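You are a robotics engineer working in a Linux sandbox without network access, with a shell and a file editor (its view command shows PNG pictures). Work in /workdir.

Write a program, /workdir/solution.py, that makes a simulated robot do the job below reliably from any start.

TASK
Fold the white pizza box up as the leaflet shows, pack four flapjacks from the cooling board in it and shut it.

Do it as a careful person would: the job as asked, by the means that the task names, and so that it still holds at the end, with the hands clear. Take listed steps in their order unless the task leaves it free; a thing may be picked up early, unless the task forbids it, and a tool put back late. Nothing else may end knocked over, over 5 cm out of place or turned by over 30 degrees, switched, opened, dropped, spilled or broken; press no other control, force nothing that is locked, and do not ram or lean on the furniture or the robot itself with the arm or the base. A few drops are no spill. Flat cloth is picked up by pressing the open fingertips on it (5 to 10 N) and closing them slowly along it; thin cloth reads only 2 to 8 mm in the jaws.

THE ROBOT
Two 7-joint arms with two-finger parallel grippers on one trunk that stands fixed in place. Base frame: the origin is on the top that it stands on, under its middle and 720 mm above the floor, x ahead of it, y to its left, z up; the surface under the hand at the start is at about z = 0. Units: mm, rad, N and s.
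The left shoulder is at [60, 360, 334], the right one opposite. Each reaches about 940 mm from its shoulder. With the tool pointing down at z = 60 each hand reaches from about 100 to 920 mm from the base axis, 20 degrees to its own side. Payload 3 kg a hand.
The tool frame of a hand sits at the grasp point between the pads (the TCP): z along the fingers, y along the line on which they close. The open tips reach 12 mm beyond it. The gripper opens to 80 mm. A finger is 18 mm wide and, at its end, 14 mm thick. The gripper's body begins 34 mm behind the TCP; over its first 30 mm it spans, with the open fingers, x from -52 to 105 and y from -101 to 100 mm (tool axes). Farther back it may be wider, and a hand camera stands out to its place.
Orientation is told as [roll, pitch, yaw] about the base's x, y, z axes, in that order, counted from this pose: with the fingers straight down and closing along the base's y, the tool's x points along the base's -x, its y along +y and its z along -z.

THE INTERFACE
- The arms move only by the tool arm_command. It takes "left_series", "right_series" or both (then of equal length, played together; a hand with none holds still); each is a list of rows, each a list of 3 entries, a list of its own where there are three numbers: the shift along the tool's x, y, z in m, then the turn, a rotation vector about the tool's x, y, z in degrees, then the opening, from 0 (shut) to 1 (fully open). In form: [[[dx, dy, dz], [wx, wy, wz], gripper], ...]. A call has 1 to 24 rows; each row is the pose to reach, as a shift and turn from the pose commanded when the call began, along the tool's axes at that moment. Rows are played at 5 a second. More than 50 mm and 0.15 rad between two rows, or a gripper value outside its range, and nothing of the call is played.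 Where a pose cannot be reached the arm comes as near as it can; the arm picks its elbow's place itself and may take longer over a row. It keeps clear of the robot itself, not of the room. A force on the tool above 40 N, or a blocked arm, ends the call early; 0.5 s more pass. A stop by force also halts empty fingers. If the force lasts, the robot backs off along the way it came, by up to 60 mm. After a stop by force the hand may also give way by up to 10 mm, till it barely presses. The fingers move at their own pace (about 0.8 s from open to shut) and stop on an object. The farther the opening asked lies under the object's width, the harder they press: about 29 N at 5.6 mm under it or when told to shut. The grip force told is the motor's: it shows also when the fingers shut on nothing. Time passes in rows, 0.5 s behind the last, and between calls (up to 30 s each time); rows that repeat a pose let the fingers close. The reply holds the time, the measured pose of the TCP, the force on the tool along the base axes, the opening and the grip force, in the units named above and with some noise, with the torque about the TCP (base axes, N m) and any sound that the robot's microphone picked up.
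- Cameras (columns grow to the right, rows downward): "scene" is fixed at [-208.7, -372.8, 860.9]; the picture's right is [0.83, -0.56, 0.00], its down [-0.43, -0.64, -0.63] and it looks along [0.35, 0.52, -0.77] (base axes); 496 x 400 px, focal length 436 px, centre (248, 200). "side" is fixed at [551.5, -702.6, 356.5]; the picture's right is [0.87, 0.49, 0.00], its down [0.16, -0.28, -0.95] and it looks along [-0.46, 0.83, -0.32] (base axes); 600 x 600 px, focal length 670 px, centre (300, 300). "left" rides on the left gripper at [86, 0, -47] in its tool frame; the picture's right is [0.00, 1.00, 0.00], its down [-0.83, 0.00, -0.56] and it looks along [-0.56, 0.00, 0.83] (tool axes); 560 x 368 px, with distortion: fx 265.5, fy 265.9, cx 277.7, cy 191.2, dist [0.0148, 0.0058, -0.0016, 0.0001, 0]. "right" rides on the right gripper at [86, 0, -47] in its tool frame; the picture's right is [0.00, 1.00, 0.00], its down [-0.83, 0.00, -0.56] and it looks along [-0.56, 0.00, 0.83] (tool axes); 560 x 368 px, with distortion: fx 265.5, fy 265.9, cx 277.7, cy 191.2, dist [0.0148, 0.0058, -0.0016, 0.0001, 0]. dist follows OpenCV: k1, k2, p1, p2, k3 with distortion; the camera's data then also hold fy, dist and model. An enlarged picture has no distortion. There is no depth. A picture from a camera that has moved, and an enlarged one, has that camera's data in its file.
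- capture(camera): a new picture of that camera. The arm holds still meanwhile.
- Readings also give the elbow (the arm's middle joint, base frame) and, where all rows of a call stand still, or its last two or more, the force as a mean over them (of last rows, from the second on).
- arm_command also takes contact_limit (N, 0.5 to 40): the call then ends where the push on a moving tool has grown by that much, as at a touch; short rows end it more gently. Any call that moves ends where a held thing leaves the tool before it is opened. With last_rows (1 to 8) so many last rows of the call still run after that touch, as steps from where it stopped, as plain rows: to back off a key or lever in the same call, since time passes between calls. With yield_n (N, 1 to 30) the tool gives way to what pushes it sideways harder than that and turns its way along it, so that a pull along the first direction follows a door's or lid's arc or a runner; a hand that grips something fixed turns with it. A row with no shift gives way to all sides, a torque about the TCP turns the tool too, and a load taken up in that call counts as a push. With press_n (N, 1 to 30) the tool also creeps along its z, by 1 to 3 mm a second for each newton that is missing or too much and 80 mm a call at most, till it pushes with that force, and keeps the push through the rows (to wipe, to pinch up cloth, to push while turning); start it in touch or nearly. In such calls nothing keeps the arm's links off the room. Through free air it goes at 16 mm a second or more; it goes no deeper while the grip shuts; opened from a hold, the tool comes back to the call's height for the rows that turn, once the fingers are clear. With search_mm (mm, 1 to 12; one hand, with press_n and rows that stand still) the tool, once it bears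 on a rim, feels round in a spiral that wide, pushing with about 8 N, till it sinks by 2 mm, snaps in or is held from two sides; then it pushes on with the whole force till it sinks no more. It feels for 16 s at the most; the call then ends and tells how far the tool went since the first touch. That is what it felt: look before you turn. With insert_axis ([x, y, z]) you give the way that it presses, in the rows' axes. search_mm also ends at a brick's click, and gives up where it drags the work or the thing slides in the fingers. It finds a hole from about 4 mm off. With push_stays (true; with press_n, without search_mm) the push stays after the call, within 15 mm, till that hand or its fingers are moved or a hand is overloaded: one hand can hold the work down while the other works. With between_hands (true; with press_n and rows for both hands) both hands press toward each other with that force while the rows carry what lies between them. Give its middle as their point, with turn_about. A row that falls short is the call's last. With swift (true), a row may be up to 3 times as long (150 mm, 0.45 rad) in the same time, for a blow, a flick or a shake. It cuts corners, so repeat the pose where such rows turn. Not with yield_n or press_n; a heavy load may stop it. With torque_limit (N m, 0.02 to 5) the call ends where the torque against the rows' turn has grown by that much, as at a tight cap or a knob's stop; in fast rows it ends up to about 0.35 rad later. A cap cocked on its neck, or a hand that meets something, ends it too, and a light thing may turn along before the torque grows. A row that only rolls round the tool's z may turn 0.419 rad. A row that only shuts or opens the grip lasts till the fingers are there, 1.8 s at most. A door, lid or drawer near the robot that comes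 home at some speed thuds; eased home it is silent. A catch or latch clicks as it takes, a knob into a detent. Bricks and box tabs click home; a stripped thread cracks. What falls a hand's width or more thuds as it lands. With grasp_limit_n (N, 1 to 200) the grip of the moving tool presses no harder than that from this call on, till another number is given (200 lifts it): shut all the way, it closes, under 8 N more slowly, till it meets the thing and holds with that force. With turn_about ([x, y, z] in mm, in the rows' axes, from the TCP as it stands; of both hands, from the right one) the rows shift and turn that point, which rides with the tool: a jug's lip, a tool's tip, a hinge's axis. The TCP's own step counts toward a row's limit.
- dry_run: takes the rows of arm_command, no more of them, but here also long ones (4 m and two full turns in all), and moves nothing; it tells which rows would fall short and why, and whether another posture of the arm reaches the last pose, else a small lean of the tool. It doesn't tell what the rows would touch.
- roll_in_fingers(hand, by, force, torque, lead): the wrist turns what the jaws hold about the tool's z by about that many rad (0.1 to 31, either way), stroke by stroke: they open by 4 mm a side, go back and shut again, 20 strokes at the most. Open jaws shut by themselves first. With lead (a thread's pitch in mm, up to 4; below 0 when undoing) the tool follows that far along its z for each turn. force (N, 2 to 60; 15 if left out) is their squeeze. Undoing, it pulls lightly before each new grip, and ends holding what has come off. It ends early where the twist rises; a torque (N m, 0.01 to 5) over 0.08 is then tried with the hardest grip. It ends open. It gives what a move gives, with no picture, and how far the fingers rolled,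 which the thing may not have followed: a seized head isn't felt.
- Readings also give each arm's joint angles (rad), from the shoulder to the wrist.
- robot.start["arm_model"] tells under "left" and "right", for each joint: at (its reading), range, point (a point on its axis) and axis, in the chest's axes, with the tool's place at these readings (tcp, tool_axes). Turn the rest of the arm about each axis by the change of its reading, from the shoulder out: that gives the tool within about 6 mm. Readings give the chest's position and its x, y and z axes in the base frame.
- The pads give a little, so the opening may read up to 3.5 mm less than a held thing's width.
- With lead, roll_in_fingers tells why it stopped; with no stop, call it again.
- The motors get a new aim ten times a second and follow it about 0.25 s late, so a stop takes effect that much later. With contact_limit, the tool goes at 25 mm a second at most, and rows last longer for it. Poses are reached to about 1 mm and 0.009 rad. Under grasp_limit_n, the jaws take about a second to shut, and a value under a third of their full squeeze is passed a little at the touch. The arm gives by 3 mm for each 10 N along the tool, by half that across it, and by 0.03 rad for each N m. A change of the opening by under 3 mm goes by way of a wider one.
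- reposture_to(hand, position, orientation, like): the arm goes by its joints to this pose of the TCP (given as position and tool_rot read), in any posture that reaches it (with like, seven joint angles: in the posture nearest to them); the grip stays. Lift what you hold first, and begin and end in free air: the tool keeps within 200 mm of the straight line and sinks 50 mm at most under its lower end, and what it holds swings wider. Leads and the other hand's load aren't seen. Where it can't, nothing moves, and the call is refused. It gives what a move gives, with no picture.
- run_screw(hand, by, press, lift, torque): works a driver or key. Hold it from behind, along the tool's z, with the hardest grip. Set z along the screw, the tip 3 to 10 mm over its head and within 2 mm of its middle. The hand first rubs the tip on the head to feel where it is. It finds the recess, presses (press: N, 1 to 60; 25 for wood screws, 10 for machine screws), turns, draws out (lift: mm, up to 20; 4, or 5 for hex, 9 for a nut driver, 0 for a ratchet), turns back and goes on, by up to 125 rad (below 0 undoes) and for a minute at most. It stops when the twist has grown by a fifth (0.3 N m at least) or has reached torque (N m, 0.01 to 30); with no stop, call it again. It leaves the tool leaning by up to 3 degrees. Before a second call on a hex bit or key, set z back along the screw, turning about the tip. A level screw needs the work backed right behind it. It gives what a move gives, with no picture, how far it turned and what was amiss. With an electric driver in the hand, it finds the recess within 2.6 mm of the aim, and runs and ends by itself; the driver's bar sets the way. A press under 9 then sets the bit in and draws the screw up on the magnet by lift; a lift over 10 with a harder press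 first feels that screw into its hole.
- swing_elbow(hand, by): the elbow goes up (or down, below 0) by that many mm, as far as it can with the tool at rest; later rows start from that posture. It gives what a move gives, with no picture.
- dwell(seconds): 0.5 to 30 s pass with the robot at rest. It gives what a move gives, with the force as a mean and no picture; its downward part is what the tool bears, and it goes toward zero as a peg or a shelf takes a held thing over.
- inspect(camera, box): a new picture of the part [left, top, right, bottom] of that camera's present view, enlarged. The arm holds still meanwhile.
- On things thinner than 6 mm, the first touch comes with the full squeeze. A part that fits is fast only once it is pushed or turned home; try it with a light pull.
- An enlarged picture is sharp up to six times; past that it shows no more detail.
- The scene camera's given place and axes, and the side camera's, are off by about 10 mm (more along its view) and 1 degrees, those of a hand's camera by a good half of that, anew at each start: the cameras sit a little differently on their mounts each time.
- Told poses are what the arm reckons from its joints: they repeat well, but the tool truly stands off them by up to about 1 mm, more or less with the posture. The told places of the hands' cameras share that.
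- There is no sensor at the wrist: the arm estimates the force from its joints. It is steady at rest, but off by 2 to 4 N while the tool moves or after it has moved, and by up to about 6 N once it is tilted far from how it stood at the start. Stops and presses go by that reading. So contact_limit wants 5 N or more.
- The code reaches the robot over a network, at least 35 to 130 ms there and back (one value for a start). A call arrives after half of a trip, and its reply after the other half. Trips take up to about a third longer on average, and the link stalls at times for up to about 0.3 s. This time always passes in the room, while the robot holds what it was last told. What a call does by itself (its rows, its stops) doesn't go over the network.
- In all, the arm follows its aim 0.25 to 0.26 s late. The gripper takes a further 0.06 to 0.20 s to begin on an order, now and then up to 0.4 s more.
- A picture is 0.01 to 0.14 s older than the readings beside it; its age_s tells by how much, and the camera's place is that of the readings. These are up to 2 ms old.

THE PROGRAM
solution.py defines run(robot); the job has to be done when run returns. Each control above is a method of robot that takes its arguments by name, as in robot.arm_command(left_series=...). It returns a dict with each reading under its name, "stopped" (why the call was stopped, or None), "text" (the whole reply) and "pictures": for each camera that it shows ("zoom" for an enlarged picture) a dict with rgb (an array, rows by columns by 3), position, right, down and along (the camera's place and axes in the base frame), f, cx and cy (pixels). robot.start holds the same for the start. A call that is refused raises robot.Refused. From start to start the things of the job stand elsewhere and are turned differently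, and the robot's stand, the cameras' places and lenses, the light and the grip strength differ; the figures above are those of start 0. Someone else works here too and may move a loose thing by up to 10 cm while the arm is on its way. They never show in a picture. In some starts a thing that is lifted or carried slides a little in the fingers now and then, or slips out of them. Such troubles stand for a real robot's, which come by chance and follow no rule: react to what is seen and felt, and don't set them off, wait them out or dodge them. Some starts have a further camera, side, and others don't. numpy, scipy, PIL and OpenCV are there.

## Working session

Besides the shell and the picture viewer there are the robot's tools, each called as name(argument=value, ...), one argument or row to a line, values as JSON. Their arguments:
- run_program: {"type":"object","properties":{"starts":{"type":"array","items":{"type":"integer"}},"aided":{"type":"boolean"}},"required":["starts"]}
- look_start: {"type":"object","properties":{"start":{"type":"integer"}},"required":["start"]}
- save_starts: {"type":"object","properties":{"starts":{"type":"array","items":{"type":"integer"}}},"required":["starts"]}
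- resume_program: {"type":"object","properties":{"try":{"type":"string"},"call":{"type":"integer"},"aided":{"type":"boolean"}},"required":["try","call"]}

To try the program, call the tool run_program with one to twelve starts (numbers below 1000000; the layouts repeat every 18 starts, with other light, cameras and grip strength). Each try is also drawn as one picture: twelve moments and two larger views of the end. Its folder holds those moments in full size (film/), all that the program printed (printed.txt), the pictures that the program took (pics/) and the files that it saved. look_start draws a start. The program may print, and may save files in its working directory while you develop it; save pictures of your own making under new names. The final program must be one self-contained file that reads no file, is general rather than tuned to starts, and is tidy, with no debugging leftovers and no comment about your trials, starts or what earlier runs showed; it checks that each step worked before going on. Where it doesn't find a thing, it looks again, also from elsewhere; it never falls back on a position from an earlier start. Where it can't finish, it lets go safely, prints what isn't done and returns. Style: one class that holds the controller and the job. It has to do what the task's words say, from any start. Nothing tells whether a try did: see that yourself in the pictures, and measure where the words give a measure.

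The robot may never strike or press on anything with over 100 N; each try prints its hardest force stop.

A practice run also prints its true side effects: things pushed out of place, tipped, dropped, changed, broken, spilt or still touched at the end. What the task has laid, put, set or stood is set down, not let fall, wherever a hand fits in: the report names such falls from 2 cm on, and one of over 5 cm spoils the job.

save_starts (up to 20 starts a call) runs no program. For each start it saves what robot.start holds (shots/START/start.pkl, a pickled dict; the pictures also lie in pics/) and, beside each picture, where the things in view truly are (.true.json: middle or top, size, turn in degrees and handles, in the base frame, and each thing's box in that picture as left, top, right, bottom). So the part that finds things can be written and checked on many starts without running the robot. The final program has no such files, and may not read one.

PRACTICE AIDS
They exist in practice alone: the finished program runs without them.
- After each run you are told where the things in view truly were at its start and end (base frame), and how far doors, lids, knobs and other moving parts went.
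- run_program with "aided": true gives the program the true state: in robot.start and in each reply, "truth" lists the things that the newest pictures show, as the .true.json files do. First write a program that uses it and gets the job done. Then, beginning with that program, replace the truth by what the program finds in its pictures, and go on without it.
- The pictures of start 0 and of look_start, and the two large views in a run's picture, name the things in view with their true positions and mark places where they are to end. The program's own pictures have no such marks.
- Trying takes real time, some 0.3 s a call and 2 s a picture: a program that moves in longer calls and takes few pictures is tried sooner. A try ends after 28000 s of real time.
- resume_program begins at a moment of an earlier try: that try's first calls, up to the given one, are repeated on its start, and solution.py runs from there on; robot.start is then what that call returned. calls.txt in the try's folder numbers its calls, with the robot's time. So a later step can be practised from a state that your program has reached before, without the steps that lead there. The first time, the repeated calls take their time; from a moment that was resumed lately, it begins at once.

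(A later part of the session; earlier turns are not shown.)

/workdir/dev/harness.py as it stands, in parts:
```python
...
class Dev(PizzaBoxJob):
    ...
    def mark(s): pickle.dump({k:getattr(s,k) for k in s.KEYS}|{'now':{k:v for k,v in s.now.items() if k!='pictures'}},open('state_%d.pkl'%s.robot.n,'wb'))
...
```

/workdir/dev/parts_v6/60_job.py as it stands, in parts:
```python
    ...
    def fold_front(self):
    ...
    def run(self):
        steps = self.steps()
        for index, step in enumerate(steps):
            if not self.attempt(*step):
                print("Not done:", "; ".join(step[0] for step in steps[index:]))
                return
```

run_program(
  starts=[100,101,102,103,104,105],
)

```text
start 100: the program ran to its end; ended at 470 s after 237 calls; force stops 1, the hardest at 40 N; side effects: none; picture: runs/098_start100/film.png
truly, at the start (base frame, mm): white pizza box middle [159.0, -128.0, 2.0], turned -92.0 degrees; flapjack middle [98.0, 134.0, 19.0], turned -87.0 degrees; white pizza box inside top [160.0, -128.0, 3.0], turned -92.0 degrees; flapjack middle [202.0, 134.0, 19.0], turned -83.0 degrees; flapjack middle [202.0, 226.0, 19.0], turned -91.0 degrees; flapjack middle [98.0, 226.0, 19.0], turned -84.0 degrees; leaflet middle [459.0, 318.0, 133.0], turned -96.0 degrees; white pizza box lid flap middle [446.0, -136.0, 2.0], turned to 0.0 degrees (shut 90.0, open 0.0); white pizza box left lid wing middle [360.0, -47.0, 2.0], turned to 0.0 degrees (shut 90.0, open 0.0); white pizza box lid middle [355.0, -133.0, 2.0], turned to 0.0 degrees (shut 90.0, open 0.0); white pizza box left back ear middle [261.0, -36.0, 2.0], turned to 0.0 degrees (shut 90.0, open 0.0); white pizza box right lid wing middle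 [355.0, -220.0, 2.0], turned to 0.0 degrees (shut 90.0, open 0.0); white pizza box back wall middle [259.0, -131.0, 2.0], turned to -0.0 degrees (shut 90.0, open 0.0); cooling board middle [150.0, 180.0, 4.0], turned -90.0 degrees; white pizza box right back ear middle [256.0, -226.0, 2.0], turned to 0.0 degrees (shut 90.0, open 0.0)
truly, at the end (base frame, mm): white pizza box middle [313.0, -106.0, 2.0], turned -88.0 degrees; flapjack middle [98.0, 134.0, 19.0], turned -87.0 degrees; white pizza box inside top [315.0, -106.0, 3.0], turned -88.0 degrees; flapjack middle [202.0, 134.0, 19.0], turned -83.0 degrees; flapjack middle [202.0, 226.0, 19.0], turned -91.0 degrees; flapjack middle [98.0, 226.0, 19.0], turned -84.0 degrees; white pizza box left front ear middle [230.0, -54.0, 22.0], turned to 83.7 degrees (shut 90.0, open 0.0); white pizza box right back ear middle [393.0, -160.0, 22.0], turned to 89.5 degrees (shut 90.0, open 0.0); white pizza box front wall middle [213.0, -110.0, 4.0], turned to 8.2 degrees (shut 90.0, open 0.0); white pizza box back wall middle [414.0, -102.0, 2.0], turned to -0.1 degrees (shut 90.0, open 0.0); white pizza box wall top middle [191.0, -110.0, 9.0], turned to 25.5 degrees (shut 90.0, open 0.0); white pizza box left back ear middle [390.0, -47.0, 22.0], turned to 88.2 degrees (shut 90.0, open 0.0); white pizza box inner wall middle [173.0, -111.0, 21.0], turned to 0.3 degrees (shut 90.0, open 0.0); white pizza box left side middle [310.0, -28.0, 21.0], turned to 86.1 degrees (shut 90.0, open 0.0); white pizza box right side middle [316.0, -184.0, 21.0], turned to 84.4 degrees (shut 90.0, open 0.0); white pizza box right front ear middle [235.0, -164.0, 23.0], turned to 84.4 degrees (shut 90.0, open 0.0)
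truly, parts that move: white pizza box lid flap turns from 90 (shut) to 0 (open) degrees: 0 at the start, 0 to 0 on the way, 0 at the end; white pizza box left lid wing turns from 90 (shut) to 0 (open) degrees: 0 at the start, 0 to 0.1 on the way, 0.1 at the end; white pizza box lid turns from 90 (shut) to 0 (open) degrees: 0 at the start, -0.2 to 0.1 on the way, -0.1 at the end; white pizza box left back ear turns from 90 (shut) to 0 (open) degrees: 0 at the start, -44.8 to 150.3 on the way, 88.2 at the end; white pizza box right lid wing turns from 90 (shut) to 0 (open) degrees: 0 at the start, 0 to 0.1 on the way, 0.1 at the end; white pizza box back wall turns from 90 (shut) to 0 (open) degrees: -0 at the start, -0.6 to 0.6 on the way, -0.1 at the end; white pizza box right back ear turns from 90 (shut) to 0 (open) degrees: 0 at the start, -38.2 to 151.8 on the way, 89.5 at the end; white pizza box left side turns from 90 (shut) to 0 (open) degrees: 0 at the start, 0 to 150.3 on the way, 86.1 at the end
roll the front wall and click its tabs: the left hand doesn't hold the rolled wall: its jaws read 2.4 mm
roll the front wall and click its tabs: the left hand doesn't hold the rolled wall: its jaws read 3.0 mm
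roll the front wall and click its tabs: the left hand doesn't hold the rolled wall: its jaws read 2.4 mm
roll the front wall and click its tabs: the left hand doesn't hold the rolled wall: its jaws read 2.4 mm
Not done: roll the front wall and click its tabs; stand the lid up; turn the right wing in; turn the left wing in; turn the flap in; set the box by the cooling board; pack flapjack 1; pack flapjack 2; pack flapjack 3; pack flapjack 4; lift the lid; lower the lid with its wings inside; tuck the flap in and shut the lid

start 101: the program ran to its end; ended at 717 s after 336 calls; force stops 0; side effects: none; picture: runs/098_start101/film.png
truly, at the start (base frame, mm): white pizza box middle [201.0, -111.0, 2.0], turned -90.0 degrees; flapjack middle [202.0, 226.0, 19.0], turned -91.0 degrees; white pizza box inside top [203.0, -111.0, 3.0], turned -90.0 degrees; flapjack middle [98.0, 226.0, 19.0], turned -84.0 degrees; flapjack middle [202.0, 134.0, 19.0], turned -83.0 degrees; flapjack middle [98.0, 134.0, 19.0], turned -87.0 degrees; leaflet middle [453.0, 307.0, 133.0], turned -91.0 degrees; light switch middle [739.0, 550.0, 430.0], turned to 8.0 degrees (shut -8.0, open 8.0); white pizza box lid flap middle [488.0, -109.0, 2.0], turned to 0.0 degrees (shut 90.0, open 0.0); white pizza box left lid wing middle [399.0, -23.0, 2.0], turned to 0.0 degrees (shut 90.0, open 0.0); white pizza box lid middle [397.0, -110.0, 2.0], turned to 0.0 degrees (shut 90.0, open 0.0); white pizza box right lid wing middle [401.0, -196.0, 2.0], turned to 0.0 degrees (shut 90.0, open 0.0); white pizza box left back ear middle [300.0, -15.0, 2.0], turned to 0.0 degrees (shut 90.0, open 0.0); white pizza box back wall middle [302.0, -110.0, 2.0], turned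 to -0.0 degrees (shut 90.0, open 0.0); white pizza box right back ear middle [302.0, -206.0, 2.0], turned to 0.0 degrees (shut 90.0, open 0.0)
truly, at the end (base frame, mm): white pizza box middle [350.0, -171.0, 2.0], turned -92.0 degrees; flapjack middle [310.0, -198.0, 14.0], turned -94.0 degrees; white pizza box inside top [352.0, -171.0, 3.0], turned -92.0 degrees; flapjack middle [313.0, -140.0, 14.0], turned -92.0 degrees; flapjack middle [385.0, -204.0, 14.0], turned -92.0 degrees; flapjack middle [386.0, -144.0, 14.0], turned -92.0 degrees; white pizza box lid middle [355.0, -171.0, 39.0], turned to 90.6 degrees (shut 90.0, open 0.0); white pizza box left lid wing middle [355.0, -98.0, 24.0], turned to 86.9 degrees (shut 90.0, open 0.0); white pizza box wall top middle [271.0, -167.0, 40.0], turned to 85.1 degrees (shut 90.0, open 0.0); white pizza box left side middle [353.0, -94.0, 21.0], turned to 89.3 degrees (shut 90.0, open 0.0); white pizza box left back ear middle [431.0, -119.0, 21.0], turned to 89.5 degrees (shut 90.0, open 0.0); white pizza box back wall middle [431.0, -174.0, 21.0], turned to 90.0 degrees (shut 90.0, open 0.0); white pizza box lid flap middle [279.0, -168.0, 23.0], turned to 89.5 degrees (shut 90.0, open 0.0); white pizza box inner wall middle [275.0, -168.0, 21.0], turned to 93.8 degrees (shut 90.0, open 0.0); white pizza box right lid wing middle [349.0, -243.0, 24.0], turned to 87.0 degrees (shut 90.0, open 0.0); white pizza box left front ear middle [274.0, -114.0, 21.0], turned to 89.5 degrees (shut 90.0, open 0.0)
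truly, parts that move: light switch turns from -8 (shut) to 8 (open) degrees: 8 at the start, 8 to 8 on the way, 8 at the end; white pizza box lid flap turns from 90 (shut) to 0 (open) degrees: 0 at the start, -2.4 to 104.9 on the way, 89.5 at the end; white pizza box left lid wing turns from 90 (shut) to 0 (open) degrees: 0 at the start, -0.3 to 96.6 on the way, 86.9 at the end; white pizza box lid turns from 90 (shut) to 0 (open) degrees: 0 at the start, -0.5 to 90.6 on the way, 90.6 at the end; white pizza box right lid wing turns from 90 (shut) to 0 (open) degrees: 0 at the start, -0.3 to 95.2 on the way, 87 at the end; white pizza box left back ear turns from 90 (shut) to 0 (open) degrees: 0 at the start, -41.2 to 152.8 on the way, 89.5 at the end; white pizza box back wall turns from 90 (shut) to 0 (open) degrees: -0 at the start, -0.7 to 90.6 on the way, 90 at the end; white pizza box right back ear turns from 90 (shut) to 0 (open) degrees: 0 at the start, -46.3 to 149.4 on the way, 89.5 at the end
pack flapjack 3: the flapjack is no longer where it was seen

start 102: the program ran to its end; ended at 700 s after 325 calls; force stops 0; side effects: none; picture: runs/098_start102/film.png
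truly, at the start (base frame, mm): white pizza box middle [166.0, -126.0, 2.0], turned -92.0 degrees; flapjack middle [202.0, 134.0, 19.0], turned -83.0 degrees; white pizza box inside top [168.0, -126.0, 3.0], turned -92.0 degrees; flapjack middle [98.0, 134.0, 19.0], turned -87.0 degrees; flapjack middle [202.0, 226.0, 19.0], turned -91.0 degrees; flapjack middle [98.0, 226.0, 19.0], turned -84.0 degrees; leaflet middle [460.0, 295.0, 133.0], turned -98.0 degrees; white pizza box lid flap middle [454.0, -134.0, 2.0], turned to 0.0 degrees (shut 90.0, open 0.0); white pizza box left lid wing middle [368.0, -46.0, 2.0], turned to 0.0 degrees (shut 90.0, open 0.0); white pizza box lid middle [363.0, -132.0, 2.0], turned to 0.0 degrees (shut 90.0, open 0.0); white pizza box left back ear middle [269.0, -34.0, 2.0], turned to 0.0 degrees (shut 90.0, open 0.0); white pizza box right lid wing middle [363.0, -218.0, 2.0], turned to 0.0 degrees (shut 90.0, open 0.0); white pizza box back wall middle [267.0, -129.0, 2.0], turned to -0.0 degrees (shut 90.0, open 0.0)
truly, at the end (base frame, mm): white pizza box middle [352.0, -172.0, 2.0], turned -93.0 degrees; flapjack middle [313.0, -201.0, 14.0], turned -93.0 degrees; white pizza box inside top [353.0, -173.0, 3.0], turned -93.0 degrees; flapjack middle [317.0, -140.0, 14.0], turned -94.0 degrees; flapjack middle [387.0, -204.0, 14.0], turned -94.0 degrees; flapjack middle [391.0, -146.0, 14.0], turned -94.0 degrees; white pizza box lid middle [357.0, -173.0, 38.0], turned to 91.1 degrees (shut 90.0, open 0.0); white pizza box left lid wing middle [359.0, -100.0, 24.0], turned to 86.8 degrees (shut 90.0, open 0.0); white pizza box wall top middle [273.0, -168.0, 40.0], turned to 84.5 degrees (shut 90.0, open 0.0); white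 pizza box left side middle [356.0, -96.0, 21.0], turned to 88.9 degrees (shut 90.0, open 0.0); white pizza box left back ear middle [433.0, -122.0, 21.0], turned to 89.6 degrees (shut 90.0, open 0.0); white pizza box back wall middle [433.0, -177.0, 21.0], turned to 89.8 degrees (shut 90.0, open 0.0); white pizza box lid flap middle [281.0, -168.0, 23.0], turned to 89.0 degrees (shut 90.0, open 0.0); white pizza box inner wall middle [277.0, -168.0, 21.0], turned to 94.4 degrees (shut 90.0, open 0.0); white pizza box right lid wing middle [350.0, -245.0, 24.0], turned to 87.0 degrees (shut 90.0, open 0.0); white pizza box left front ear middle [276.0, -115.0, 21.0], turned to 89.5 degrees (shut 90.0, open 0.0)
truly, parts that move: white pizza box lid flap turns from 90 (shut) to 0 (open) degrees: 0 at the start, -0.6 to 105.4 on the way, 89 at the end; white pizza box left lid wing turns from 90 (shut) to 0 (open) degrees: 0 at the start, -0.4 to 96.8 on the way, 86.8 at the end; white pizza box lid turns from 90 (shut) to 0 (open) degrees: 0 at the start, -0.5 to 91.1 on the way, 91.1 at the end; white pizza box left back ear turns from 90 (shut) to 0 (open) degrees: 0 at the start, -31.2 to 150.1 on the way, 89.6 at the end; white pizza box right lid wing turns from 90 (shut) to 0 (open) degrees: 0 at the start, 0 to 95.9 on the way, 87 at the end; white pizza box back wall turns from 90 (shut) to 0 (open) degrees: -0 at the start, -0.7 to 90.7 on the way, 89.8 at the end; white pizza box right back ear turns from 90 (shut) to 0 (open) degrees: 0 at the start, -47 to 149.9 on the way, 89.5 at the end; white pizza box left side turns from 90 (shut) to 0 (open) degrees: 0 at the start, -0.1 to 147.1 on the way, 88.9 at the end

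start 103: the program ran to its end; ended at 724 s after 322 calls; force stops 0; side effects: none; picture: runs/098_start103/film.png
truly, at the start (base frame, mm): white pizza box middle [158.0, -113.0, 2.0], turned -88.0 degrees; flapjack middle [202.0, 134.0, 19.0], turned -83.0 degrees; white pizza box inside top [160.0, -113.0, 3.0], turned -88.0 degrees; flapjack middle [98.0, 134.0, 19.0], turned -87.0 degrees; flapjack middle [98.0, 226.0, 19.0], turned -84.0 degrees; flapjack middle [202.0, 226.0, 19.0], turned -91.0 degrees; leaflet middle [458.0, 313.0, 133.0], turned -95.0 degrees; white pizza box lid flap middle [445.0, -105.0, 2.0], turned to 0.0 degrees (shut 90.0, open 0.0); white pizza box left lid wing middle [354.0, -21.0, 2.0], turned to 0.0 degrees (shut 90.0, open 0.0); white pizza box lid middle [354.0, -108.0, 2.0], turned to 0.0 degrees (shut 90.0, open 0.0); white pizza box left back ear middle [255.0, -15.0, 2.0], turned to 0.0 degrees (shut 90.0, open 0.0); white pizza box right lid wing middle [359.0, -194.0, 2.0], turned to 0.0 degrees (shut 90.0, open 0.0)
truly, at the end (base frame, mm): white pizza box middle [352.0, -172.0, 2.0], turned -93.0 degrees; flapjack middle [312.0, -197.0, 14.0], turned -99.0 degrees; white pizza box inside top [354.0, -172.0, 3.0], turned -93.0 degrees; flapjack middle [316.0, -145.0, 14.0], turned -93.0 degrees; flapjack middle [387.0, -207.0, 14.0], turned -94.0 degrees; flapjack middle [390.0, -146.0, 14.0], turned -93.0 degrees; white pizza box lid middle [357.0, -172.0, 39.0], turned to 91.1 degrees (shut 90.0, open 0.0); white pizza box left lid wing middle [358.0, -99.0, 24.0], turned to 87.0 degrees (shut 90.0, open 0.0); white pizza box wall top middle [273.0, -168.0, 40.0], turned to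 84.2 degrees (shut 90.0, open 0.0); white pizza box left side middle [356.0, -95.0, 21.0], turned to 89.8 degrees (shut 90.0, open 0.0); white pizza box left back ear middle [433.0, -121.0, 20.0], turned to 89.5 degrees (shut 90.0, open 0.0); white pizza box back wall middle [433.0, -176.0, 21.0], turned to 89.7 degrees (shut 90.0, open 0.0); white pizza box lid flap middle [281.0, -168.0, 23.0], turned to 89.0 degrees (shut 90.0, open 0.0); white pizza box inner wall middle [277.0, -168.0, 22.0], turned to 94.7 degrees (shut 90.0, open 0.0); white pizza box right lid wing middle [351.0, -245.0, 24.0], turned to 86.9 degrees (shut 90.0, open 0.0); white pizza box left front ear middle [276.0, -115.0, 21.0], turned to 89.5 degrees (shut 90.0, open 0.0)
truly, parts that move: white pizza box lid flap turns from 90 (shut) to 0 (open) degrees: 0 at the start, -4.2 to 105.1 on the way, 89 at the end; white pizza box left lid wing turns from 90 (shut) to 0 (open) degrees: 0 at the start, -0.1 to 96.7 on the way, 87 at the end; white pizza box lid turns from 90 (shut) to 0 (open) degrees: 0 at the start, -0.5 to 91.1 on the way, 91.1 at the end; white pizza box left back ear turns from 90 (shut) to 0 (open) degrees: 0 at the start, -45.2 to 150.7 on the way, 89.5 at the end; white pizza box right lid wing turns from 90 (shut) to 0 (open) degrees: 0 at the start, -0.1 to 94.9 on the way, 86.9 at the end; white pizza box back wall turns from 90 (shut) to 0 (open) degrees: -0 at the start, -0.6 to 90.7 on the way, 89.7 at the end; white pizza box right back ear turns from 90 (shut) to 0 (open) degrees: 0 at the start, -40.8 to 150 on the way, 89.5 at the end; white pizza box left side turns from 90 (shut) to 0 (open) degrees: 0 at the start, 0 to 150.4 on the way, 89.8 at the end

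start 104: the program ran to its end; ended at 696 s after 322 calls; force stops 0; side effects: none; picture: runs/098_start104/film.png
truly, at the start (base frame, mm): white pizza box middle [148.0, -130.0, 2.0], turned -84.0 degrees; flapjack middle [98.0, 226.0, 19.0], turned -84.0 degrees; white pizza box inside top [150.0, -129.0, 3.0], turned -84.0 degrees; flapjack middle [202.0, 134.0, 19.0], turned -83.0 degrees; flapjack middle [98.0, 134.0, 19.0], turned -87.0 degrees; flapjack middle [202.0, 226.0, 19.0], turned -91.0 degrees; leaflet middle [466.0, 284.0, 133.0], turned -88.0 degrees; white pizza box lid flap middle [434.0, -99.0, 2.0], turned to 0.0 degrees (shut 90.0, open 0.0); white pizza box lid middle [343.0, -108.0, 2.0], turned to 0.0 degrees (shut 90.0, open 0.0); white pizza box left lid wing middle [337.0, -22.0, 2.0], turned to 0.0 degrees (shut 90.0, open 0.0); white pizza box right lid wing middle [355.0, -194.0, 2.0], turned to 0.0 degrees (shut 90.0, open 0.0)
truly, at the end (base frame, mm): white pizza box middle [347.0, -171.0, 2.0], turned -89.0 degrees; flapjack middle [310.0, -201.0, 14.0], turned -89.0 degrees; white pizza box inside top [349.0, -171.0, 3.0], turned -89.0 degrees; flapjack middle [310.0, -143.0, 14.0], turned -89.0 degrees; flapjack middle [385.0, -201.0, 14.0], turned -89.0 degrees; flapjack middle [384.0, -140.0, 14.0], turned -90.0 degrees; white pizza box lid middle [352.0, -171.0, 38.0], turned to 91.4 degrees (shut 90.0, open 0.0); white pizza box left lid wing middle [349.0, -98.0, 24.0], turned to 86.8 degrees (shut 90.0, open 0.0); white pizza box wall top middle [268.0, -172.0, 40.0], turned to 85.7 degrees (shut 90.0, open 0.0); white pizza box left side middle [346.0, -94.0, 21.0], turned to 88.9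 degrees (shut 90.0, open 0.0); white pizza box left back ear middle [425.0, -115.0, 21.0], turned to 89.7 degrees (shut 90.0, open 0.0); white pizza box back wall middle [429.0, -170.0, 21.0], turned to 89.5 degrees (shut 90.0, open 0.0); white pizza box lid flap middle [276.0, -172.0, 22.0], turned to 88.6 degrees (shut 90.0, open 0.0); white pizza box inner wall middle [272.0, -172.0, 21.0], turned to 93.2 degrees (shut 90.0, open 0.0); white pizza box right lid wing middle [351.0, -243.0, 24.0], turned to 87.0 degrees (shut 90.0, open 0.0); white pizza box left front ear middle [268.0, -119.0, 21.0], turned to 89.5 degrees (shut 90.0, open 0.0)
truly, parts that move: white pizza box lid flap turns from 90 (shut) to 0 (open) degrees: 0 at the start, 0 to 105 on the way, 88.6 at the end; white pizza box lid turns from 90 (shut) to 0 (open) degrees: 0 at the start, -0.5 to 91.4 on the way, 91.4 at the end; white pizza box left lid wing turns from 90 (shut) to 0 (open) degrees: 0 at the start, -0.2 to 96.3 on the way, 86.8 at the end; white pizza box right lid wing turns from 90 (shut) to 0 (open) degrees: 0 at the start, -0.4 to 96.3 on the way, 87 at the end; white pizza box back wall turns from 90 (shut) to 0 (open) degrees: -0 at the start, -0.6 to 90.7 on the way, 89.5 at the end; white pizza box left back ear turns from 90 (shut) to 0 (open) degrees: 0 at the start, -32.2 to 152.6 on the way, 89.7 at the end; white pizza box right back ear turns from 90 (shut) to 0 (open) degrees: 0 at the start, -50.4 to 147.8 on the way, 89.5 at the end; white pizza box left side turns from 90 (shut) to 0 (open) degrees: 0 at the start, -0.1 to 147.3 on the way, 88.9 at the end

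start 105: the program ran to its end; ended at 701 s after 329 calls; force stops 0; side effects: none; picture: runs/098_start105/film.png
truly, at the start (base frame, mm): white pizza box middle [169.0, -132.0, 2.0], turned -86.0 degrees; flapjack middle [202.0, 226.0, 19.0], turned -91.0 degrees; white pizza box inside top [171.0, -132.0, 3.0], turned -86.0 degrees; flapjack middle [98.0, 135.0, 19.0], turned -87.0 degrees; flapjack middle [202.0, 134.0, 19.0], turned -83.0 degrees; flapjack middle [98.0, 227.0, 19.0], turned -84.0 degrees; light switch middle [739.0, 550.0, 430.0], turned to 8.0 degrees (shut -8.0, open 8.0); white pizza box lid flap middle [456.0, -114.0, 2.0], turned to 0.0 degrees (shut 90.0, open 0.0); leaflet middle [434.0, 290.0, 133.0], turned -89.0 degrees; white pizza box left lid wing middle [362.0, -34.0, 2.0], turned to 0.0 degrees (shut 90.0, open 0.0); white pizza box lid middle [365.0, -120.0, 2.0], turned to 0.0 degrees (shut 90.0, open 0.0); white pizza box right lid wing middle [373.0, -206.0, 2.0], turned to 0.0 degrees (shut 90.0, open 0.0); white pizza box left back ear middle [263.0, -31.0, 2.0], turned to 0.0 degrees (shut 90.0, open 0.0); white pizza box back wall middle [269.0, -126.0, 2.0], turned to -0.0 degrees (shut 90.0, open 0.0)
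truly, at the end (base frame, mm): white pizza box middle [352.0, -173.0, 2.0], turned -92.0 degrees; flapjack middle [313.0, -201.0, 14.0], turned -93.0 degrees; white pizza box inside top [354.0, -173.0, 3.0], turned -92.0 degrees; flapjack middle [315.0, -143.0, 14.0], turned -92.0 degrees; flapjack middle [389.0, -145.0, 14.0], turned -93.0 degrees; white pizza box lid middle [357.0, -173.0, 39.0], turned to 91.0 degrees (shut 90.0, open 0.0); white pizza box left lid wing middle [358.0, -100.0, 24.0], turned to 86.8 degrees (shut 90.0, open 0.0); white pizza box wall top middle [274.0, -170.0, 40.0], turned to 88.0 degrees (shut 90.0, open 0.0); white pizza box left side middle [355.0, -96.0, 21.0], turned to 88.9 degrees (shut 90.0, open 0.0); white pizza box left back ear middle [433.0, -121.0, 21.0], turned to 89.9 degrees (shut 90.0, open 0.0); white pizza box back wall middle [434.0, -176.0, 21.0], turned to 89.7 degrees (shut 90.0, open 0.0); white pizza box lid flap middle [281.0, -170.0, 23.0], turned to 89.0 degrees (shut 90.0, open 0.0); white pizza box inner wall middle [277.0, -170.0, 21.0], turned to 90.9 degrees (shut 90.0, open 0.0); white pizza box right lid wing middle [352.0, -246.0, 24.0], turned to 87.0 degrees (shut 90.0, open 0.0); white pizza box left front ear middle [276.0, -117.0, 21.0], turned to 89.5 degrees (shut 90.0, open 0.0); white pizza box front wall middle [270.0, -170.0, 21.0], turned to 89.2 degrees (shut 90.0, open 0.0)
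truly, parts that move: light switch turns from -8 (shut) to 8 (open) degrees: 8 at the start, 8 to 8 on the way, 8 at the end; white pizza box lid flap turns from 90 (shut) to 0 (open) degrees: 0 at the start, 0 to 105.1 on the way, 89 at the end; white pizza box left lid wing turns from 90 (shut) to 0 (open) degrees: 0 at the start, -0.1 to 96.4 on the way, 86.8 at the end; white pizza box lid turns from 90 (shut) to 0 (open) degrees: 0 at the start, -0.5 to 91 on the way, 91 at the end; white pizza box right lid wing turns from 90 (shut) to 0 (open) degrees: 0 at the start, -0.3 to 96.6 on the way, 87 at the end; white pizza box left back ear turns from 90 (shut) to 0 (open) degrees: 0 at the start, -38.9 to 154.3 on the way, 89.9 at the end; white pizza box back wall turns from 90 (shut) to 0 (open) degrees: -0 at the start, -0.6 to 90.7 on the way, 89.7 at the end; white pizza box right back ear turns from 90 (shut) to 0 (open) degrees: 0 at the start, -55.1 to 147.2 on the way, 89.5 at the end
```

View /workdir/runs/098_start100/film.png

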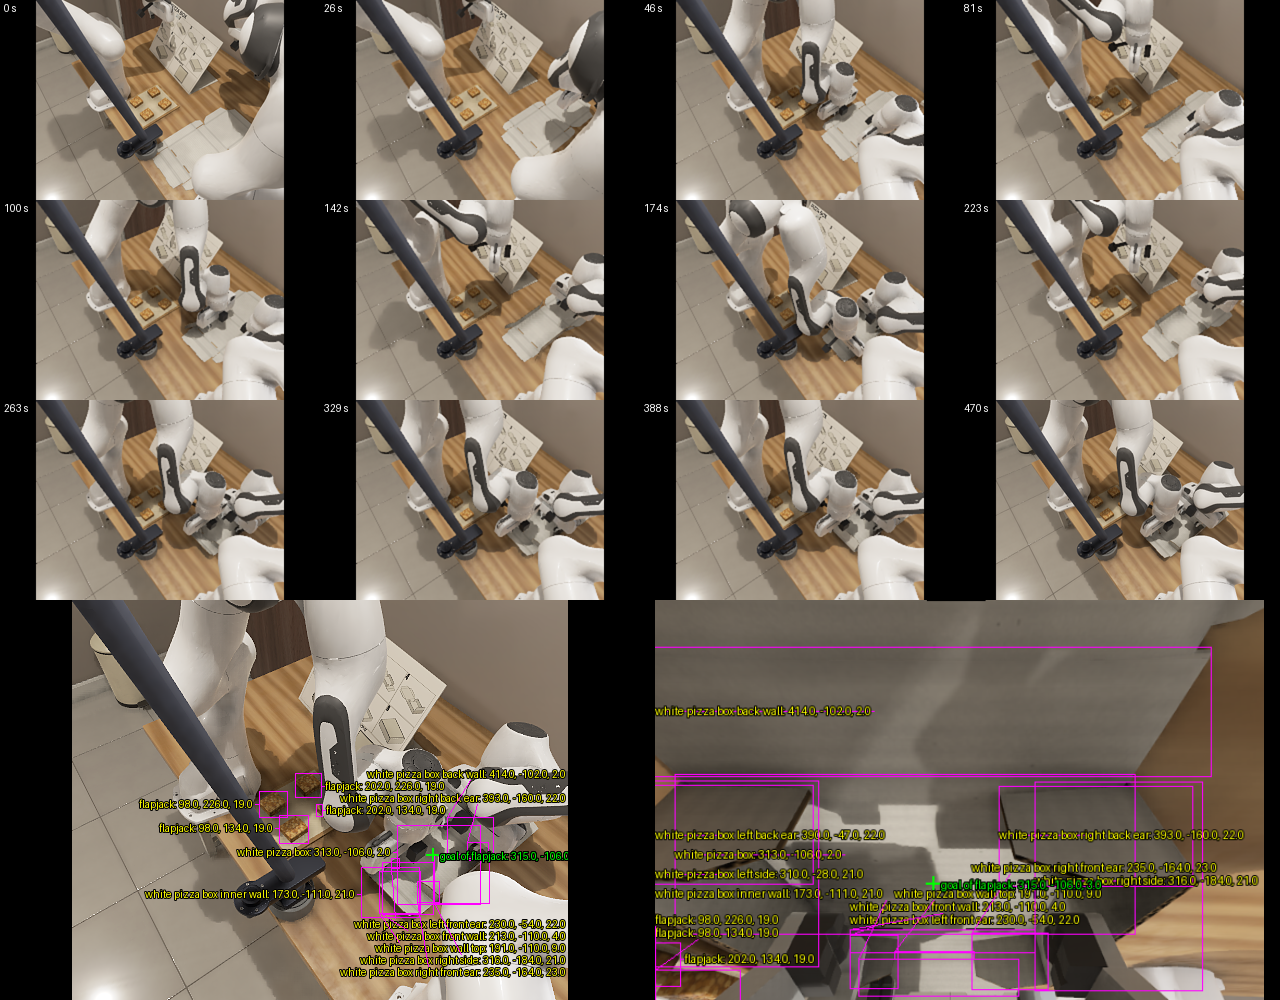

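```bash
cd /workdir/runs/098_start100; ls . pics film; sed -n 100,240p calls.txt | cut -c1-150; cat /workdir/dev/harness.py
```

```text
.:
calls.txt
film
film.png
pics
printed.txt
solution.py

film:
00_0s.png
01_26s.png
02_46s.png
03_81s.png
04_100s.png
05_142s.png
06_174s.png
07_223s.png
08_263s.png
09_329s.png
10_388s.png
11_470s.png

pics:
000_left.json
000_left.png
000_right.json
000_right.png
000_scene.json
000_scene.png
000_side.json
000_side.png
002_right.json
002_right.png
005_right.json
005_right.png
007_right.json
007_right.png
022_right.json
022_right.png
050_right.json
050_right.png
078_right.json
078_right.png
122_right.json
122_right.png
159_right.json
159_right.png
170_right.json
170_right.png
205_right.json
205_right.png
208_right.json
208_right.png
243_right.json
243_right.png
246_right.json
246_right.png
100 235.0 s arm_command
101 236.0 s reposture_to
102 238.4 s arm_command
103 240.0 s arm_command
104 242.3 s arm_command
105 243.8 s reposture_to
106 245.7 s arm_command
107 246.7 s arm_command
108 248.3 s arm_command
109 252.4 s arm_command
110 254.8 s arm_command
111 258.6 s arm_command
112 263.4 s arm_command
113 264.8 s arm_command
114 266.7 s arm_command
115 268.6 s arm_command
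116 270.5 s arm_command
117 271.4 s arm_command
118 272.7 s arm_command
119 273.6 s arm_command
120 275.4 s arm_command
121 277.0 s arm_command
122 279.3 s arm_command
123 280.8 s arm_command
124 281.8 s arm_command
125 284.1 s arm_command
126 287.6 s arm_command
127 289.0 s reposture_to
128 290.1 s arm_command
129 291.0 s reposture_to
130 291.0 s capture
131 292.5 s arm_command
132 294.2 s arm_command
133 295.6 s reposture_to
134 297.4 s arm_command
135 298.6 s arm_command
136 299.7 s arm_command
137 303.3 s arm_command
138 304.8 s arm_command
139 305.6 s reposture_to
140 305.7 s capture
141 308.9 s arm_command
142 309.8 s reposture_to
143 310.7 s arm_command
144 311.9 s reposture_to
145 314.3 s arm_command
146 315.8 s arm_command
147 318.2 s arm_command
148 319.4 s reposture_to
149 321.4 s arm_command
150 322.3 s arm_command
151 323.9 s arm_command
152 325.4 s arm_command
153 329.2 s arm_command
154 333.6 s arm_command
155 335.4 s arm_command
156 337.3 s arm_command
157 339.2 s arm_command
158 341.1 s arm_command
159 342.5 s arm_command
160 343.8 s arm_command
161 344.8 s arm_command
162 346.5 s arm_command
163 348.1 s arm_command
164 351.1 s arm_command
165 352.5 s arm_command
166 353.4 s arm_command
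167 355.8 s arm_command
168 359.5 s arm_command
169 360.9 s reposture_to
170 362.1 s arm_command
171 362.9 s reposture_to
172 362.9 s capture
173 364.2 s arm_command
174 365.0 s reposture_to
175 365.1 s capture
176 368.6 s arm_command
177 369.4 s reposture_to
178 370.4 s arm_command
179 371.5 s reposture_to
180 373.8 s arm_command
181 375.4 s arm_command
182 377.8 s arm_command
183 378.6 s reposture_to
184 380.6 s arm_command
185 381.5 s arm_command
186 383.1 s arm_command
187 384.7 s arm_command
188 388.4 s arm_command
189 392.8 s arm_command
190 394.7 s arm_command
191 396.6 s arm_command
192 398.5 s arm_command
193 400.4 s arm_command
194 401.3 s arm_command
195 402.1 s arm_command
196 403.1 s arm_command
197 404.8 s arm_command
198 406.4 s arm_command
199 408.6 s arm_command
200 409.9 s arm_command
201 410.9 s arm_command
202 413.2 s arm_command
203 416.6 s arm_command
204 418.0 s reposture_to
205 419.1 s arm_command
206 420.0 s reposture_to
207 420.0 s capture
208 421.3 s arm_command
209 422.0 s reposture_to
210 422.1 s capture
211 425.6 s arm_command
212 426.4 s reposture_to
213 427.4 s arm_command
214 428.4 s reposture_to
215 430.9 s arm_command
216 432.4 s arm_command
217 434.8 s arm_command
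218 435.6 s reposture_to
219 437.6 s arm_command
220 438.5 s arm_command
221 440.1 s arm_command
222 441.6 s arm_command
223 445.4 s arm_command
224 449.8 s arm_command
225 451.6 s arm_command
226 453.5 s arm_command
227 455.4 s arm_command
228 457.3 s arm_command
229 458.2 s arm_command
230 459.5 s arm_command
231 460.5 s arm_command
232 462.4 s arm_command
233 464.0 s arm_command
234 465.4 s arm_command
235 466.9 s arm_command
236 468.3 s arm_command
237 469.5 s arm_command


# ================= dev harness =================
import pickle, re, sys, traceback
np.set_printoptions(precision=1,suppress=True,linewidth=200)
STD=re.compile(r'^(clock|(left|right)_(position|tool_rot|ft_force|torque|grip_width|grip_force|joint angles|elbow):|chest|(left|right) joints allow)')
class Spy:
    def __init__(s,robot): s.r=robot; s.start=robot.start; s.Refused=robot.Refused; s.n=0; s.hist=[]; s.seen={}; s.cakes=[]; s.job=None; s.last=robot.start; s.quiet=False
    def tr(s,r):
        o=[]
        for t in r.get('truth') or []:
            if t['name']=='white pizza box':
                x=np.array([*t['centre'],t['yaw']+90,t['tilt']])
                if np.abs(s.seen.get('box',x+9)-x).max()>1.1: o.append('BOX(%d,%d,%d y%d t%d)'%tuple(x)); s.seen['box']=x
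            elif 'now' in t and 'pizza' in t['name']:
                k=''.join(w[0] for w in t['name'][16:].split())
                if abs(s.seen.get(k,0)-t['now'])>0.9: o.append('%s=%.0f'%(k,t['now'])); s.seen[k]=t['now']
        for t in r.get('truth') or []:
            if t['name']=='flapjack':
                k=(*t['centre'],t['yaw'],t['tilt'])
                if not any(np.abs(np.subtract(k,q)).max()<1.1 for q in s.cakes):
                    s.cakes.append(k); j=s.job; o.append('cake(%d,%d,%d y%d t%d)'%(*(j.axes.T@(vec(*t['centre'])-j.origin)).round(),t['yaw']+90-j.yaw,t['tilt']))
        T={t['name'][16:]:t for t in r.get('truth') or [] if 'pizza' in t['name']}
        if 'lid' in T and 'back wall' not in T and '' in T:
            d=np.array(T['lid']['centre'])-T['lid']['pivot']; b=np.degrees(np.arctan2(d[2],d[0]))%360; b=(b if b<270 else b-360)-T['lid']['now']
            if abs(s.seen.get('bw',0)-b)>1.5: o.append('bw~%.0f'%b); s.seen['bw']=b
        return ' '.join(sorted(o))
    def __getattr__(s,name):
        def call(**kw):
            r=getattr(s.r,name)(**kw); s.n+=1; j=s.job
            if name=='dry_run':
                s.hist.append({'text':r['text']})
                if not s.quiet: print(s.n,'dry','short' in r['text'] and r['text'][:150].replace('\n',' '))
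                return r
            s.last=r
            f=sys._getframe(1)
            while f.f_code.co_name in('play','settle','touch','posture','posture_base','wait','look','pinch','meets_edge','carry'): f=f.f_back
            s.hist.append({k:v for k,v in r.items() if k!='pictures'})
            if s.quiet: return r
            hs=[h for h in SIDE if h+'_series' in kw or kw.get('hand')==h or name=='dwell' or (getattr(j,'both',0) and name not in('capture','inspect'))]
            x=' / '.join(l for l in r['text'].split('\n') if not STD.match(l) and 'stops so far' not in l and 'mean force' not in l and 'still pressing' not in l) if hs else ''
            x=re.sub(r'stopped in row (\d+) .*as much as was asked.*?tool got',r'TOUCH\1',x).replace('out of reach, approached as far as the arm can','OOR')
            print(s.n,f.f_code.co_name[:11],'' if name=='arm_command' else name[:4],'t%.0f'%r.get('clock',0),*['%s%s F%s w%.1f'%(h[0].upper(),j.axes.T@(vec(*r[h+'_position'])-j.origin),(j.axes.T@vec(*r.get(h+'_mean force',r[h+'_ft_force']))).round().astype(int),r[h+'_grip_width']) for h in hs],s.tr(r),x)
            return r
        return call
SHARES=[]; _fit=fit
def fit(*a):
    r=_fit(*a); SHARES.append(r[2]); return r
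class Dev(PizzaBoxJob):
    def __init__(s,robot):
        spy=Spy(robot); spy.job=s
        if 'left_position' not in spy.start: spy.start=pickle.load(open('/workdir/shots/0/start.pkl','rb'))
        super().__init__(spy)
    def true_box(s):
        T={t['name']:t for t in s.robot.last.get('truth') or []}; t=T['white pizza box']; yaw=t['yaw']+90
        ys=[np.degrees(np.arctan2(u['axis'][1],u['axis'][0])) for n,u in T.items() if n[16:] in('back wall','lid','lid flap','left side','right side','front wall')]
        if ys: yaw+=np.mean([(y-yaw+45)%90-45 for y in ys])
        return t['centre'][0],t['centre'][1],yaw
    def setup(s,run,n=None):
        if hasattr(s,'fake'):
            import kin
            h=[x for x in pickle.load(open(f'/workdir/runs/{run}/hist.pkl','rb'))[:n] if 'left_joint angles' in x][-1]; f=s.robot.r
            for k in SIDE: f.q[k]=np.array(h[k+'_joint angles']); f.cmd[k]=kin.fk(k,f.q[k]); s.aim[k]=f.cmd[k]; f.w[k]=s.jaw[k]=h[k+'_grip_width']
            s.robot.last=h; f.box=s.true_box(); s.now=f.reply()
        s.frame()
    def look(s):
        if hasattr(s,'fake'): return s.play()
        p=super().look(); name=sys._getframe(1).f_code.co_name
        pickle.dump({**s.robot.last,'mount':s.mount,'shape':dict(s.shape),'box':(*s.origin[:2],s.yaw)},open('look_%03d_%s.pkl'%(s.robot.n,name),'wb')); return p
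    def survey(s):
        o,y=s.origin,s.yaw; super().survey()
        if hasattr(s,'fake'): return
        try: e=vec(*s.origin[:2],s.yaw)-s.true_box()
        except KeyError: e=''
        print('   survey at',vec(*s.origin[:2],s.yaw),'moved',vec(*(s.origin-o)[:2],s.yaw-y),'share %.2f'%SHARES[-1],'err',e)
    def cakes_inside(s):
        c=super().cakes_inside(); print('   cakes in',*map(s.in_box,c)); return c
    def cakes_outside(s):
        c=super().cakes_outside(); print('   cakes',*c); return c
    def pick(s,*a):
        h=super().pick(*a); print('   cakes grip',a[0],vec(*a[1:],h)); return h
    KEYS='aim jaw mount table shape clicks origin yaw axes picture'.split()
    def attempt(s,what,*a,**k):
        print('STEP',[t[0] for t in s.steps()].index(what),what,'after call',s.robot.n)
        if not hasattr(s,'fake'): s.mark()
        return super().attempt(what,*a,**k)
    def run(s,first=0,last=None):
        for step in s.steps()[first:last]:
            if not s.attempt(*step): return print('Not done:',step[0])
    def mark(s): pickle.dump({k:getattr(s,k) for k in s.KEYS}|{'now':{k:v for k,v in s.now.items() if k!='pictures'}},open('state_%d.pkl'%s.robot.n,'wb'))
    def load(s,run,n):
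        s.__dict__.update(pickle.load(open(f'/workdir/runs/{run}/state_{n}.pkl','rb'))); s.robot.n=n
    def play(s,may_stop=False,**o):
        k=getattr(s,'chunk',0); n=max(map(len,s.rows.values()))
        if not k or o or n<=k or sys._getframe(1).f_code.co_name not in s.slow: return super().play(may_stop,**o)
        R=s.rows
        for i in range(0,n,k):
            s.rows={h:r[i:i+k] for h,r in R.items()}
            if not super().play(may_stop): return False
        return True
    def frame(s): s.set_box(*s.true_box())
    def snap(s,cam,p=None,r=150):
        if p is None: return s.robot.capture(camera=cam)
        c=CAMS[cam]; d=s.origin+s.axes@vec(*p)-c['position']; z=d@c['along']; u=c['cx']+c['f']*(d@c['right'])/z; v=c['cy']+c['f']*(d@c['down'])/z; k=c['f']*r/z
        return s.robot.inspect(camera=cam,box=[int(max(0,u-k)),int(max(0,v-k)),int(min(2*c['cx'],u+k)),int(min(2*c['cy'],v+k))])
CAMS={'scene':dict(position=vec(-208.7,-372.8,860.9),right=vec(.83,-.56,0),down=vec(-.43,-.64,-.63),along=vec(.35,.52,-.77),f=436,cx=248,cy=200),
      'side':dict(position=vec(551.5,-702.6,356.5),right=vec(.87,.49,0),down=vec(.16,-.28,-.95),along=vec(-.46,.83,-.32),f=670,cx=300,cy=300)}
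def run(robot):
    j=Dev(robot)
    try: test(j)
    except Exception: traceback.print_exc(limit=-2,file=sys.stdout)
    pickle.dump(j.robot.hist,open('hist.pkl','wb'))
    print(' '*3000)
```

```bash
cd /workdir/dev && ./mk.sh <<'E'
def test(j):
    j.run(0,4)
    print('STEP 4 x after call', j.robot.n); j.mark()
    j.again=False; j.way_out={}
    j.chunk=2; j.slow=['raise_front']; j.both=1
    j.fold_front()
E
cat parts/20_motion.py; sed -n 1,80p parts/10_head.py
```

```text
class PizzaBoxJob:
    def __init__(self, robot):
        self.robot = robot
        self.now = robot.start
        self.aim = {hand: self.pose(hand) for hand in SIDE}
        self.jaw = {hand: min(80.0, self.now[hand + "_grip_width"]) for hand in SIDE}
        self.rows = {hand: [] for hand in SIDE}
        self.way_out = {}
        self.again = False
        self.mount = np.zeros(6)
        self.picture = None
        self.table = 0.0
        self.shape = {}
        self.doubts = []
        self.clicks = 0
        self.set_box(*WORK_PLACE, 0.0)

    # ---- moving ----

    def set_box(self, x, y, yaw):
        self.origin, self.yaw, self.axes = vec(x, y, 0), yaw, rot("z", yaw)

    def pose(self, hand):
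        turn = Rotation.from_euler("xyz", self.now[hand + "_tool_rot"]).as_matrix()
        return vec(*self.now[hand + "_position"]), turn @ DOWN

    def place(self, hand):
        """The measured TCP in the box frame."""
        return self.axes.T @ (self.pose(hand)[0] - self.origin)

    def force(self, hand):
        """The force on the tool in the box frame."""
        return self.axes.T @ vec(*self.now.get(hand + "_mean force", self.now[hand + "_ft_force"]))

    def lag(self, hand):
        """How far the tool has stayed above the place that it was sent to."""
        return self.pose(hand)[0][2] - self.aim[hand][0][2]

    def width(self, hand):
        return self.now[hand + "_grip_width"]

    def last_row(self, hand):
        return self.rows[hand][-1] if self.rows[hand] else (*self.aim[hand], self.jaw[hand])

    def to_base(self, hand, point=None, axes=None, jaw=None, speed=200.0, rest=0):
        """Queue a straight move to a pose in the base frame, and `rest` rows of standing there."""
        start, start_axes, start_jaw = self.last_row(hand)
        shift = np.zeros(3) if point is None else vec(*point) - start
        turn = np.zeros(3) if axes is None else Rotation.from_matrix(start_axes.T @ axes).as_rotvec()
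        opening = 0.0 if jaw is None else jaw - start_jaw
        count = max(1, int(np.ceil(max(np.linalg.norm(shift) * 5 / speed, np.linalg.norm(turn) / 0.145))))
        for row in range(1, count + rest + 1):
            part = min(1.0, row / count)
            self.rows[hand].append((start + part * shift, start_axes @ Rotation.from_rotvec(part * turn).as_matrix(),
                                    start_jaw + part * opening))

    def to(self, hand, point=None, axes=None, **how):
        """Queue a straight move to a pose in the box frame."""
        self.to_base(hand, None if point is None else self.origin + self.axes @ vec(*point),
                     None if axes is None else self.axes @ axes, **how)

    def by(self, hand, shift, **how):
        """Queue a shift along the box's axes."""
        self.to_base(hand, self.last_row(hand)[0] + self.axes @ vec(*shift), **how)

    def series(self, hand, rows):
        start, start_axes = self.aim[hand]
        return [[(start_axes.T @ (point - start) / 1000).tolist(),
                 Rotation.from_matrix(start_axes.T @ axes).as_rotvec(degrees=True).tolist(),
                 float(np.clip(jaw / 80, 0, 1))] for point, axes, jaw in rows]

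    def play(self, may_stop=False, **options):
        """Play the queued rows of both hands; tell whether they ran to their end."""
        count = max(map(len, self.rows.values()))
        queued = {hand: rows + rows[-1:] * (count - len(rows)) for hand, rows in self.rows.items() if rows}
        self.rows = {hand: [] for hand in SIDE}
        done = 0
        while done < count:
            parts = {hand: rows[done:done + 24] for hand, rows in queued.items()}
            self.now = self.robot.arm_command(
                **{hand + "_series": self.series(hand, part) for hand, part in parts.items()}, **options)
            self.clicks += "".join(re.findall("heard:.*", self.now["text"])).count("click")
            stop = self.now["stopped"] or ("out of reach" in self.now["text"] and "out of reach")
            for hand, part in parts.items():
                self.aim[hand] = self.pose(hand) if stop or "press_n" in options else part[-1][:2]
                self.jaw[hand] = part[-1][2]
            if stop and may_stop and "passed its limit" not in self.now["text"]:
                return False
            parted = re.search(r"row (\d+) .*held thing left", self.now["text"])
            if parted:
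                # Card that parts from one finger while it is being folded is no reason to stop.
                done += int(parted.group(1))
                for hand, rows in queued.items():
                    self.to_base(hand, *rows[done - 1])
                    self.rows[hand] += rows[done:]
                return self.play(**options)
            if stop:
                raise Trouble(f"the {' and '.join(parts)} hand was held up: {stop}")
            done += 24
        return True

    def reaches(self, hand, points, axes):
        """Whether the arm could take the tool through these points of the base frame."""
        rows = self.series(hand, [(vec(*point), axes, self.jaw[hand]) for point in points])
        return "fall short" not in self.robot.dry_run(**{hand + "_series": rows})["text"]

    def settle(self, hand, tries=2):
        """Play the queued rows, which end in free air, and take out what error is left."""
        point, axes, _ = self.last_row(hand)
        self.play()
        for _ in range(tries):
            at, at_axes = self.pose(hand)
            if np.abs(at - point).max() < 0.4 and Rotation.from_matrix(at_axes.T @ axes).magnitude() < 0.01:
                break
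            self.aim[hand] = at, at_axes
            self.to_base(hand, point, axes, rest=1)
            self.play()

    def posture(self, hand, point, axes, name):
        self.posture_base(hand, self.origin + self.axes @ vec(*point), self.axes @ axes, name)

    def posture_base(self, hand, point, axes, name):
        """Play the queued rows, then go by the joints to a pose, in the named posture of the arm."""
        self.play()
        point = vec(*point)
        self.now = self.robot.reposture_to(hand=hand, position=point.tolist(), like=list(POSTURE[f"{hand} {name}"]),
                                           orientation=Rotation.from_matrix(axes @ DOWN).as_euler("xyz").tolist())
        self.aim[hand] = self.pose(hand) if self.now["stopped"] else (point, axes)
        if self.now["stopped"]:
            raise Trouble(f"the {hand} arm was held up: {self.now['stopped']}")

    def touch(self, hand, shift, speed=4.0, limit=5.0):
        """Feel along `shift`; give the place of the TCP at the touch, or None."""
        start, axes = self.aim[hand]
        self.by(hand, shift, speed=speed)
        if self.play(may_stop=True, contact_limit=limit):
            return None
        way = self.axes @ vec(*shift) / np.linalg.norm(shift)
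        self.aim[hand] = start + way * ((self.pose(hand)[0] - start) @ way), axes
        return self.place(hand)

    def wait(self, seconds):
        self.play()
        self.now = self.robot.dwell(seconds=seconds)

    def pinch(self, hand, what, least, most, **options):
        """Shut the jaws, and make sure that they hold something of that width."""
        self.play()
        self.to(hand, jaw=0)
        self.play(**options)
        self.check_grip(hand, what, least, most)

    def check_grip(self, hand, what, least, most):
        if not least <= self.width(hand) <= most:
            raise Trouble(f"the {hand} hand doesn't hold {what}: its jaws read {self.width(hand)} mm")
"""Fold a pizza box from its blank, pack four flapjacks in it and shut it.

Box frame: the origin is on the table under the middle of the box's floor,
u points to the lid, v to the left and z up. Lengths are in mm, angles in degrees.
"""
import re
from contextlib import suppress
from itertools import product

import cv2
import numpy as np
from scipy.ndimage import correlate1d, map_coordinates
from scipy.optimize import least_squares
from scipy.spatial.transform import Rotation

SIDE = {"left": 1, "right": -1}
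DOWN = np.diag([-1.0, 1.0, -1.0])

# A fingertip: half its width, its thickness, and its reach beyond the TCP.
TIP_X, TIP_Y, TIP_Z = 8.8, 13.3, 12.0

# The card.
CARD = 3.0
WALL = 38.0
SIDE_V = 76.0
END_U = 81.5
EAR_U = 78.5
BACK = 38.5
LID = 153.0
WING_V = 72.0

# Angles of the back wall and the lid: as they spring back, while the wings are folded, and for packing.
LID_UP = (45.0, 11.0)
LID_BACK = (50.0, 19.0)
LID_OPEN = (22.0, 12.0)
LID_AJAR = 70.0

# A flapjack, the cooling board's height, how high above its foot a flapjack is gripped, and where each one goes.
CAKE = (52.0, 46.0, 21.0)
BOARD = 8.0
GRIP_Z = 17.0
OVER_CAKES = CARD + CAKE[2] + TIP_Z + 3
PLACES = ((-36.0, -30.0), (-36.0, 30.0), (36.0, -30.0), (36.0, 30.0))

# In the base frame: where the box is folded, packed and shut, and where the left hand waits and parks.
WORK_PLACE = (320.0, -112.0)
PACK_PLACE = (342.0, -106.0)
SHUT_PLACE = (365.0, -170.0)
LEFT_WAITS = (250.0, 130.0, 260.0)
LEFT_PARKS = (500.0, 620.0, 400.0)


class Trouble(Exception):
    """A step could not be done."""


def vec(*values):
    return np.array(values, float)


def cos(angle):
    return np.cos(np.radians(angle))


def sin(angle):
    return np.sin(np.radians(angle))


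def rot(axis, angle):
    return Rotation.from_euler(axis, angle, degrees=True).as_matrix()


def tool(yaw, lean=0.0, roll=0.0):
    """Axes of a hand that points down; it leans toward its camera, which is at -u for yaw 0."""
    return rot("z", yaw) @ rot("y", -lean) @ rot("x", roll) @ DOWN


def lid_point(wall, lid, height, depth=0.0):
    """A point `height` up the lid and `depth` inside it, for these angles of the back wall and the lid."""
    return vec(END_U + BACK * cos(wall) + height * cos(wall + lid) - depth * sin(wall + lid), 0,
```

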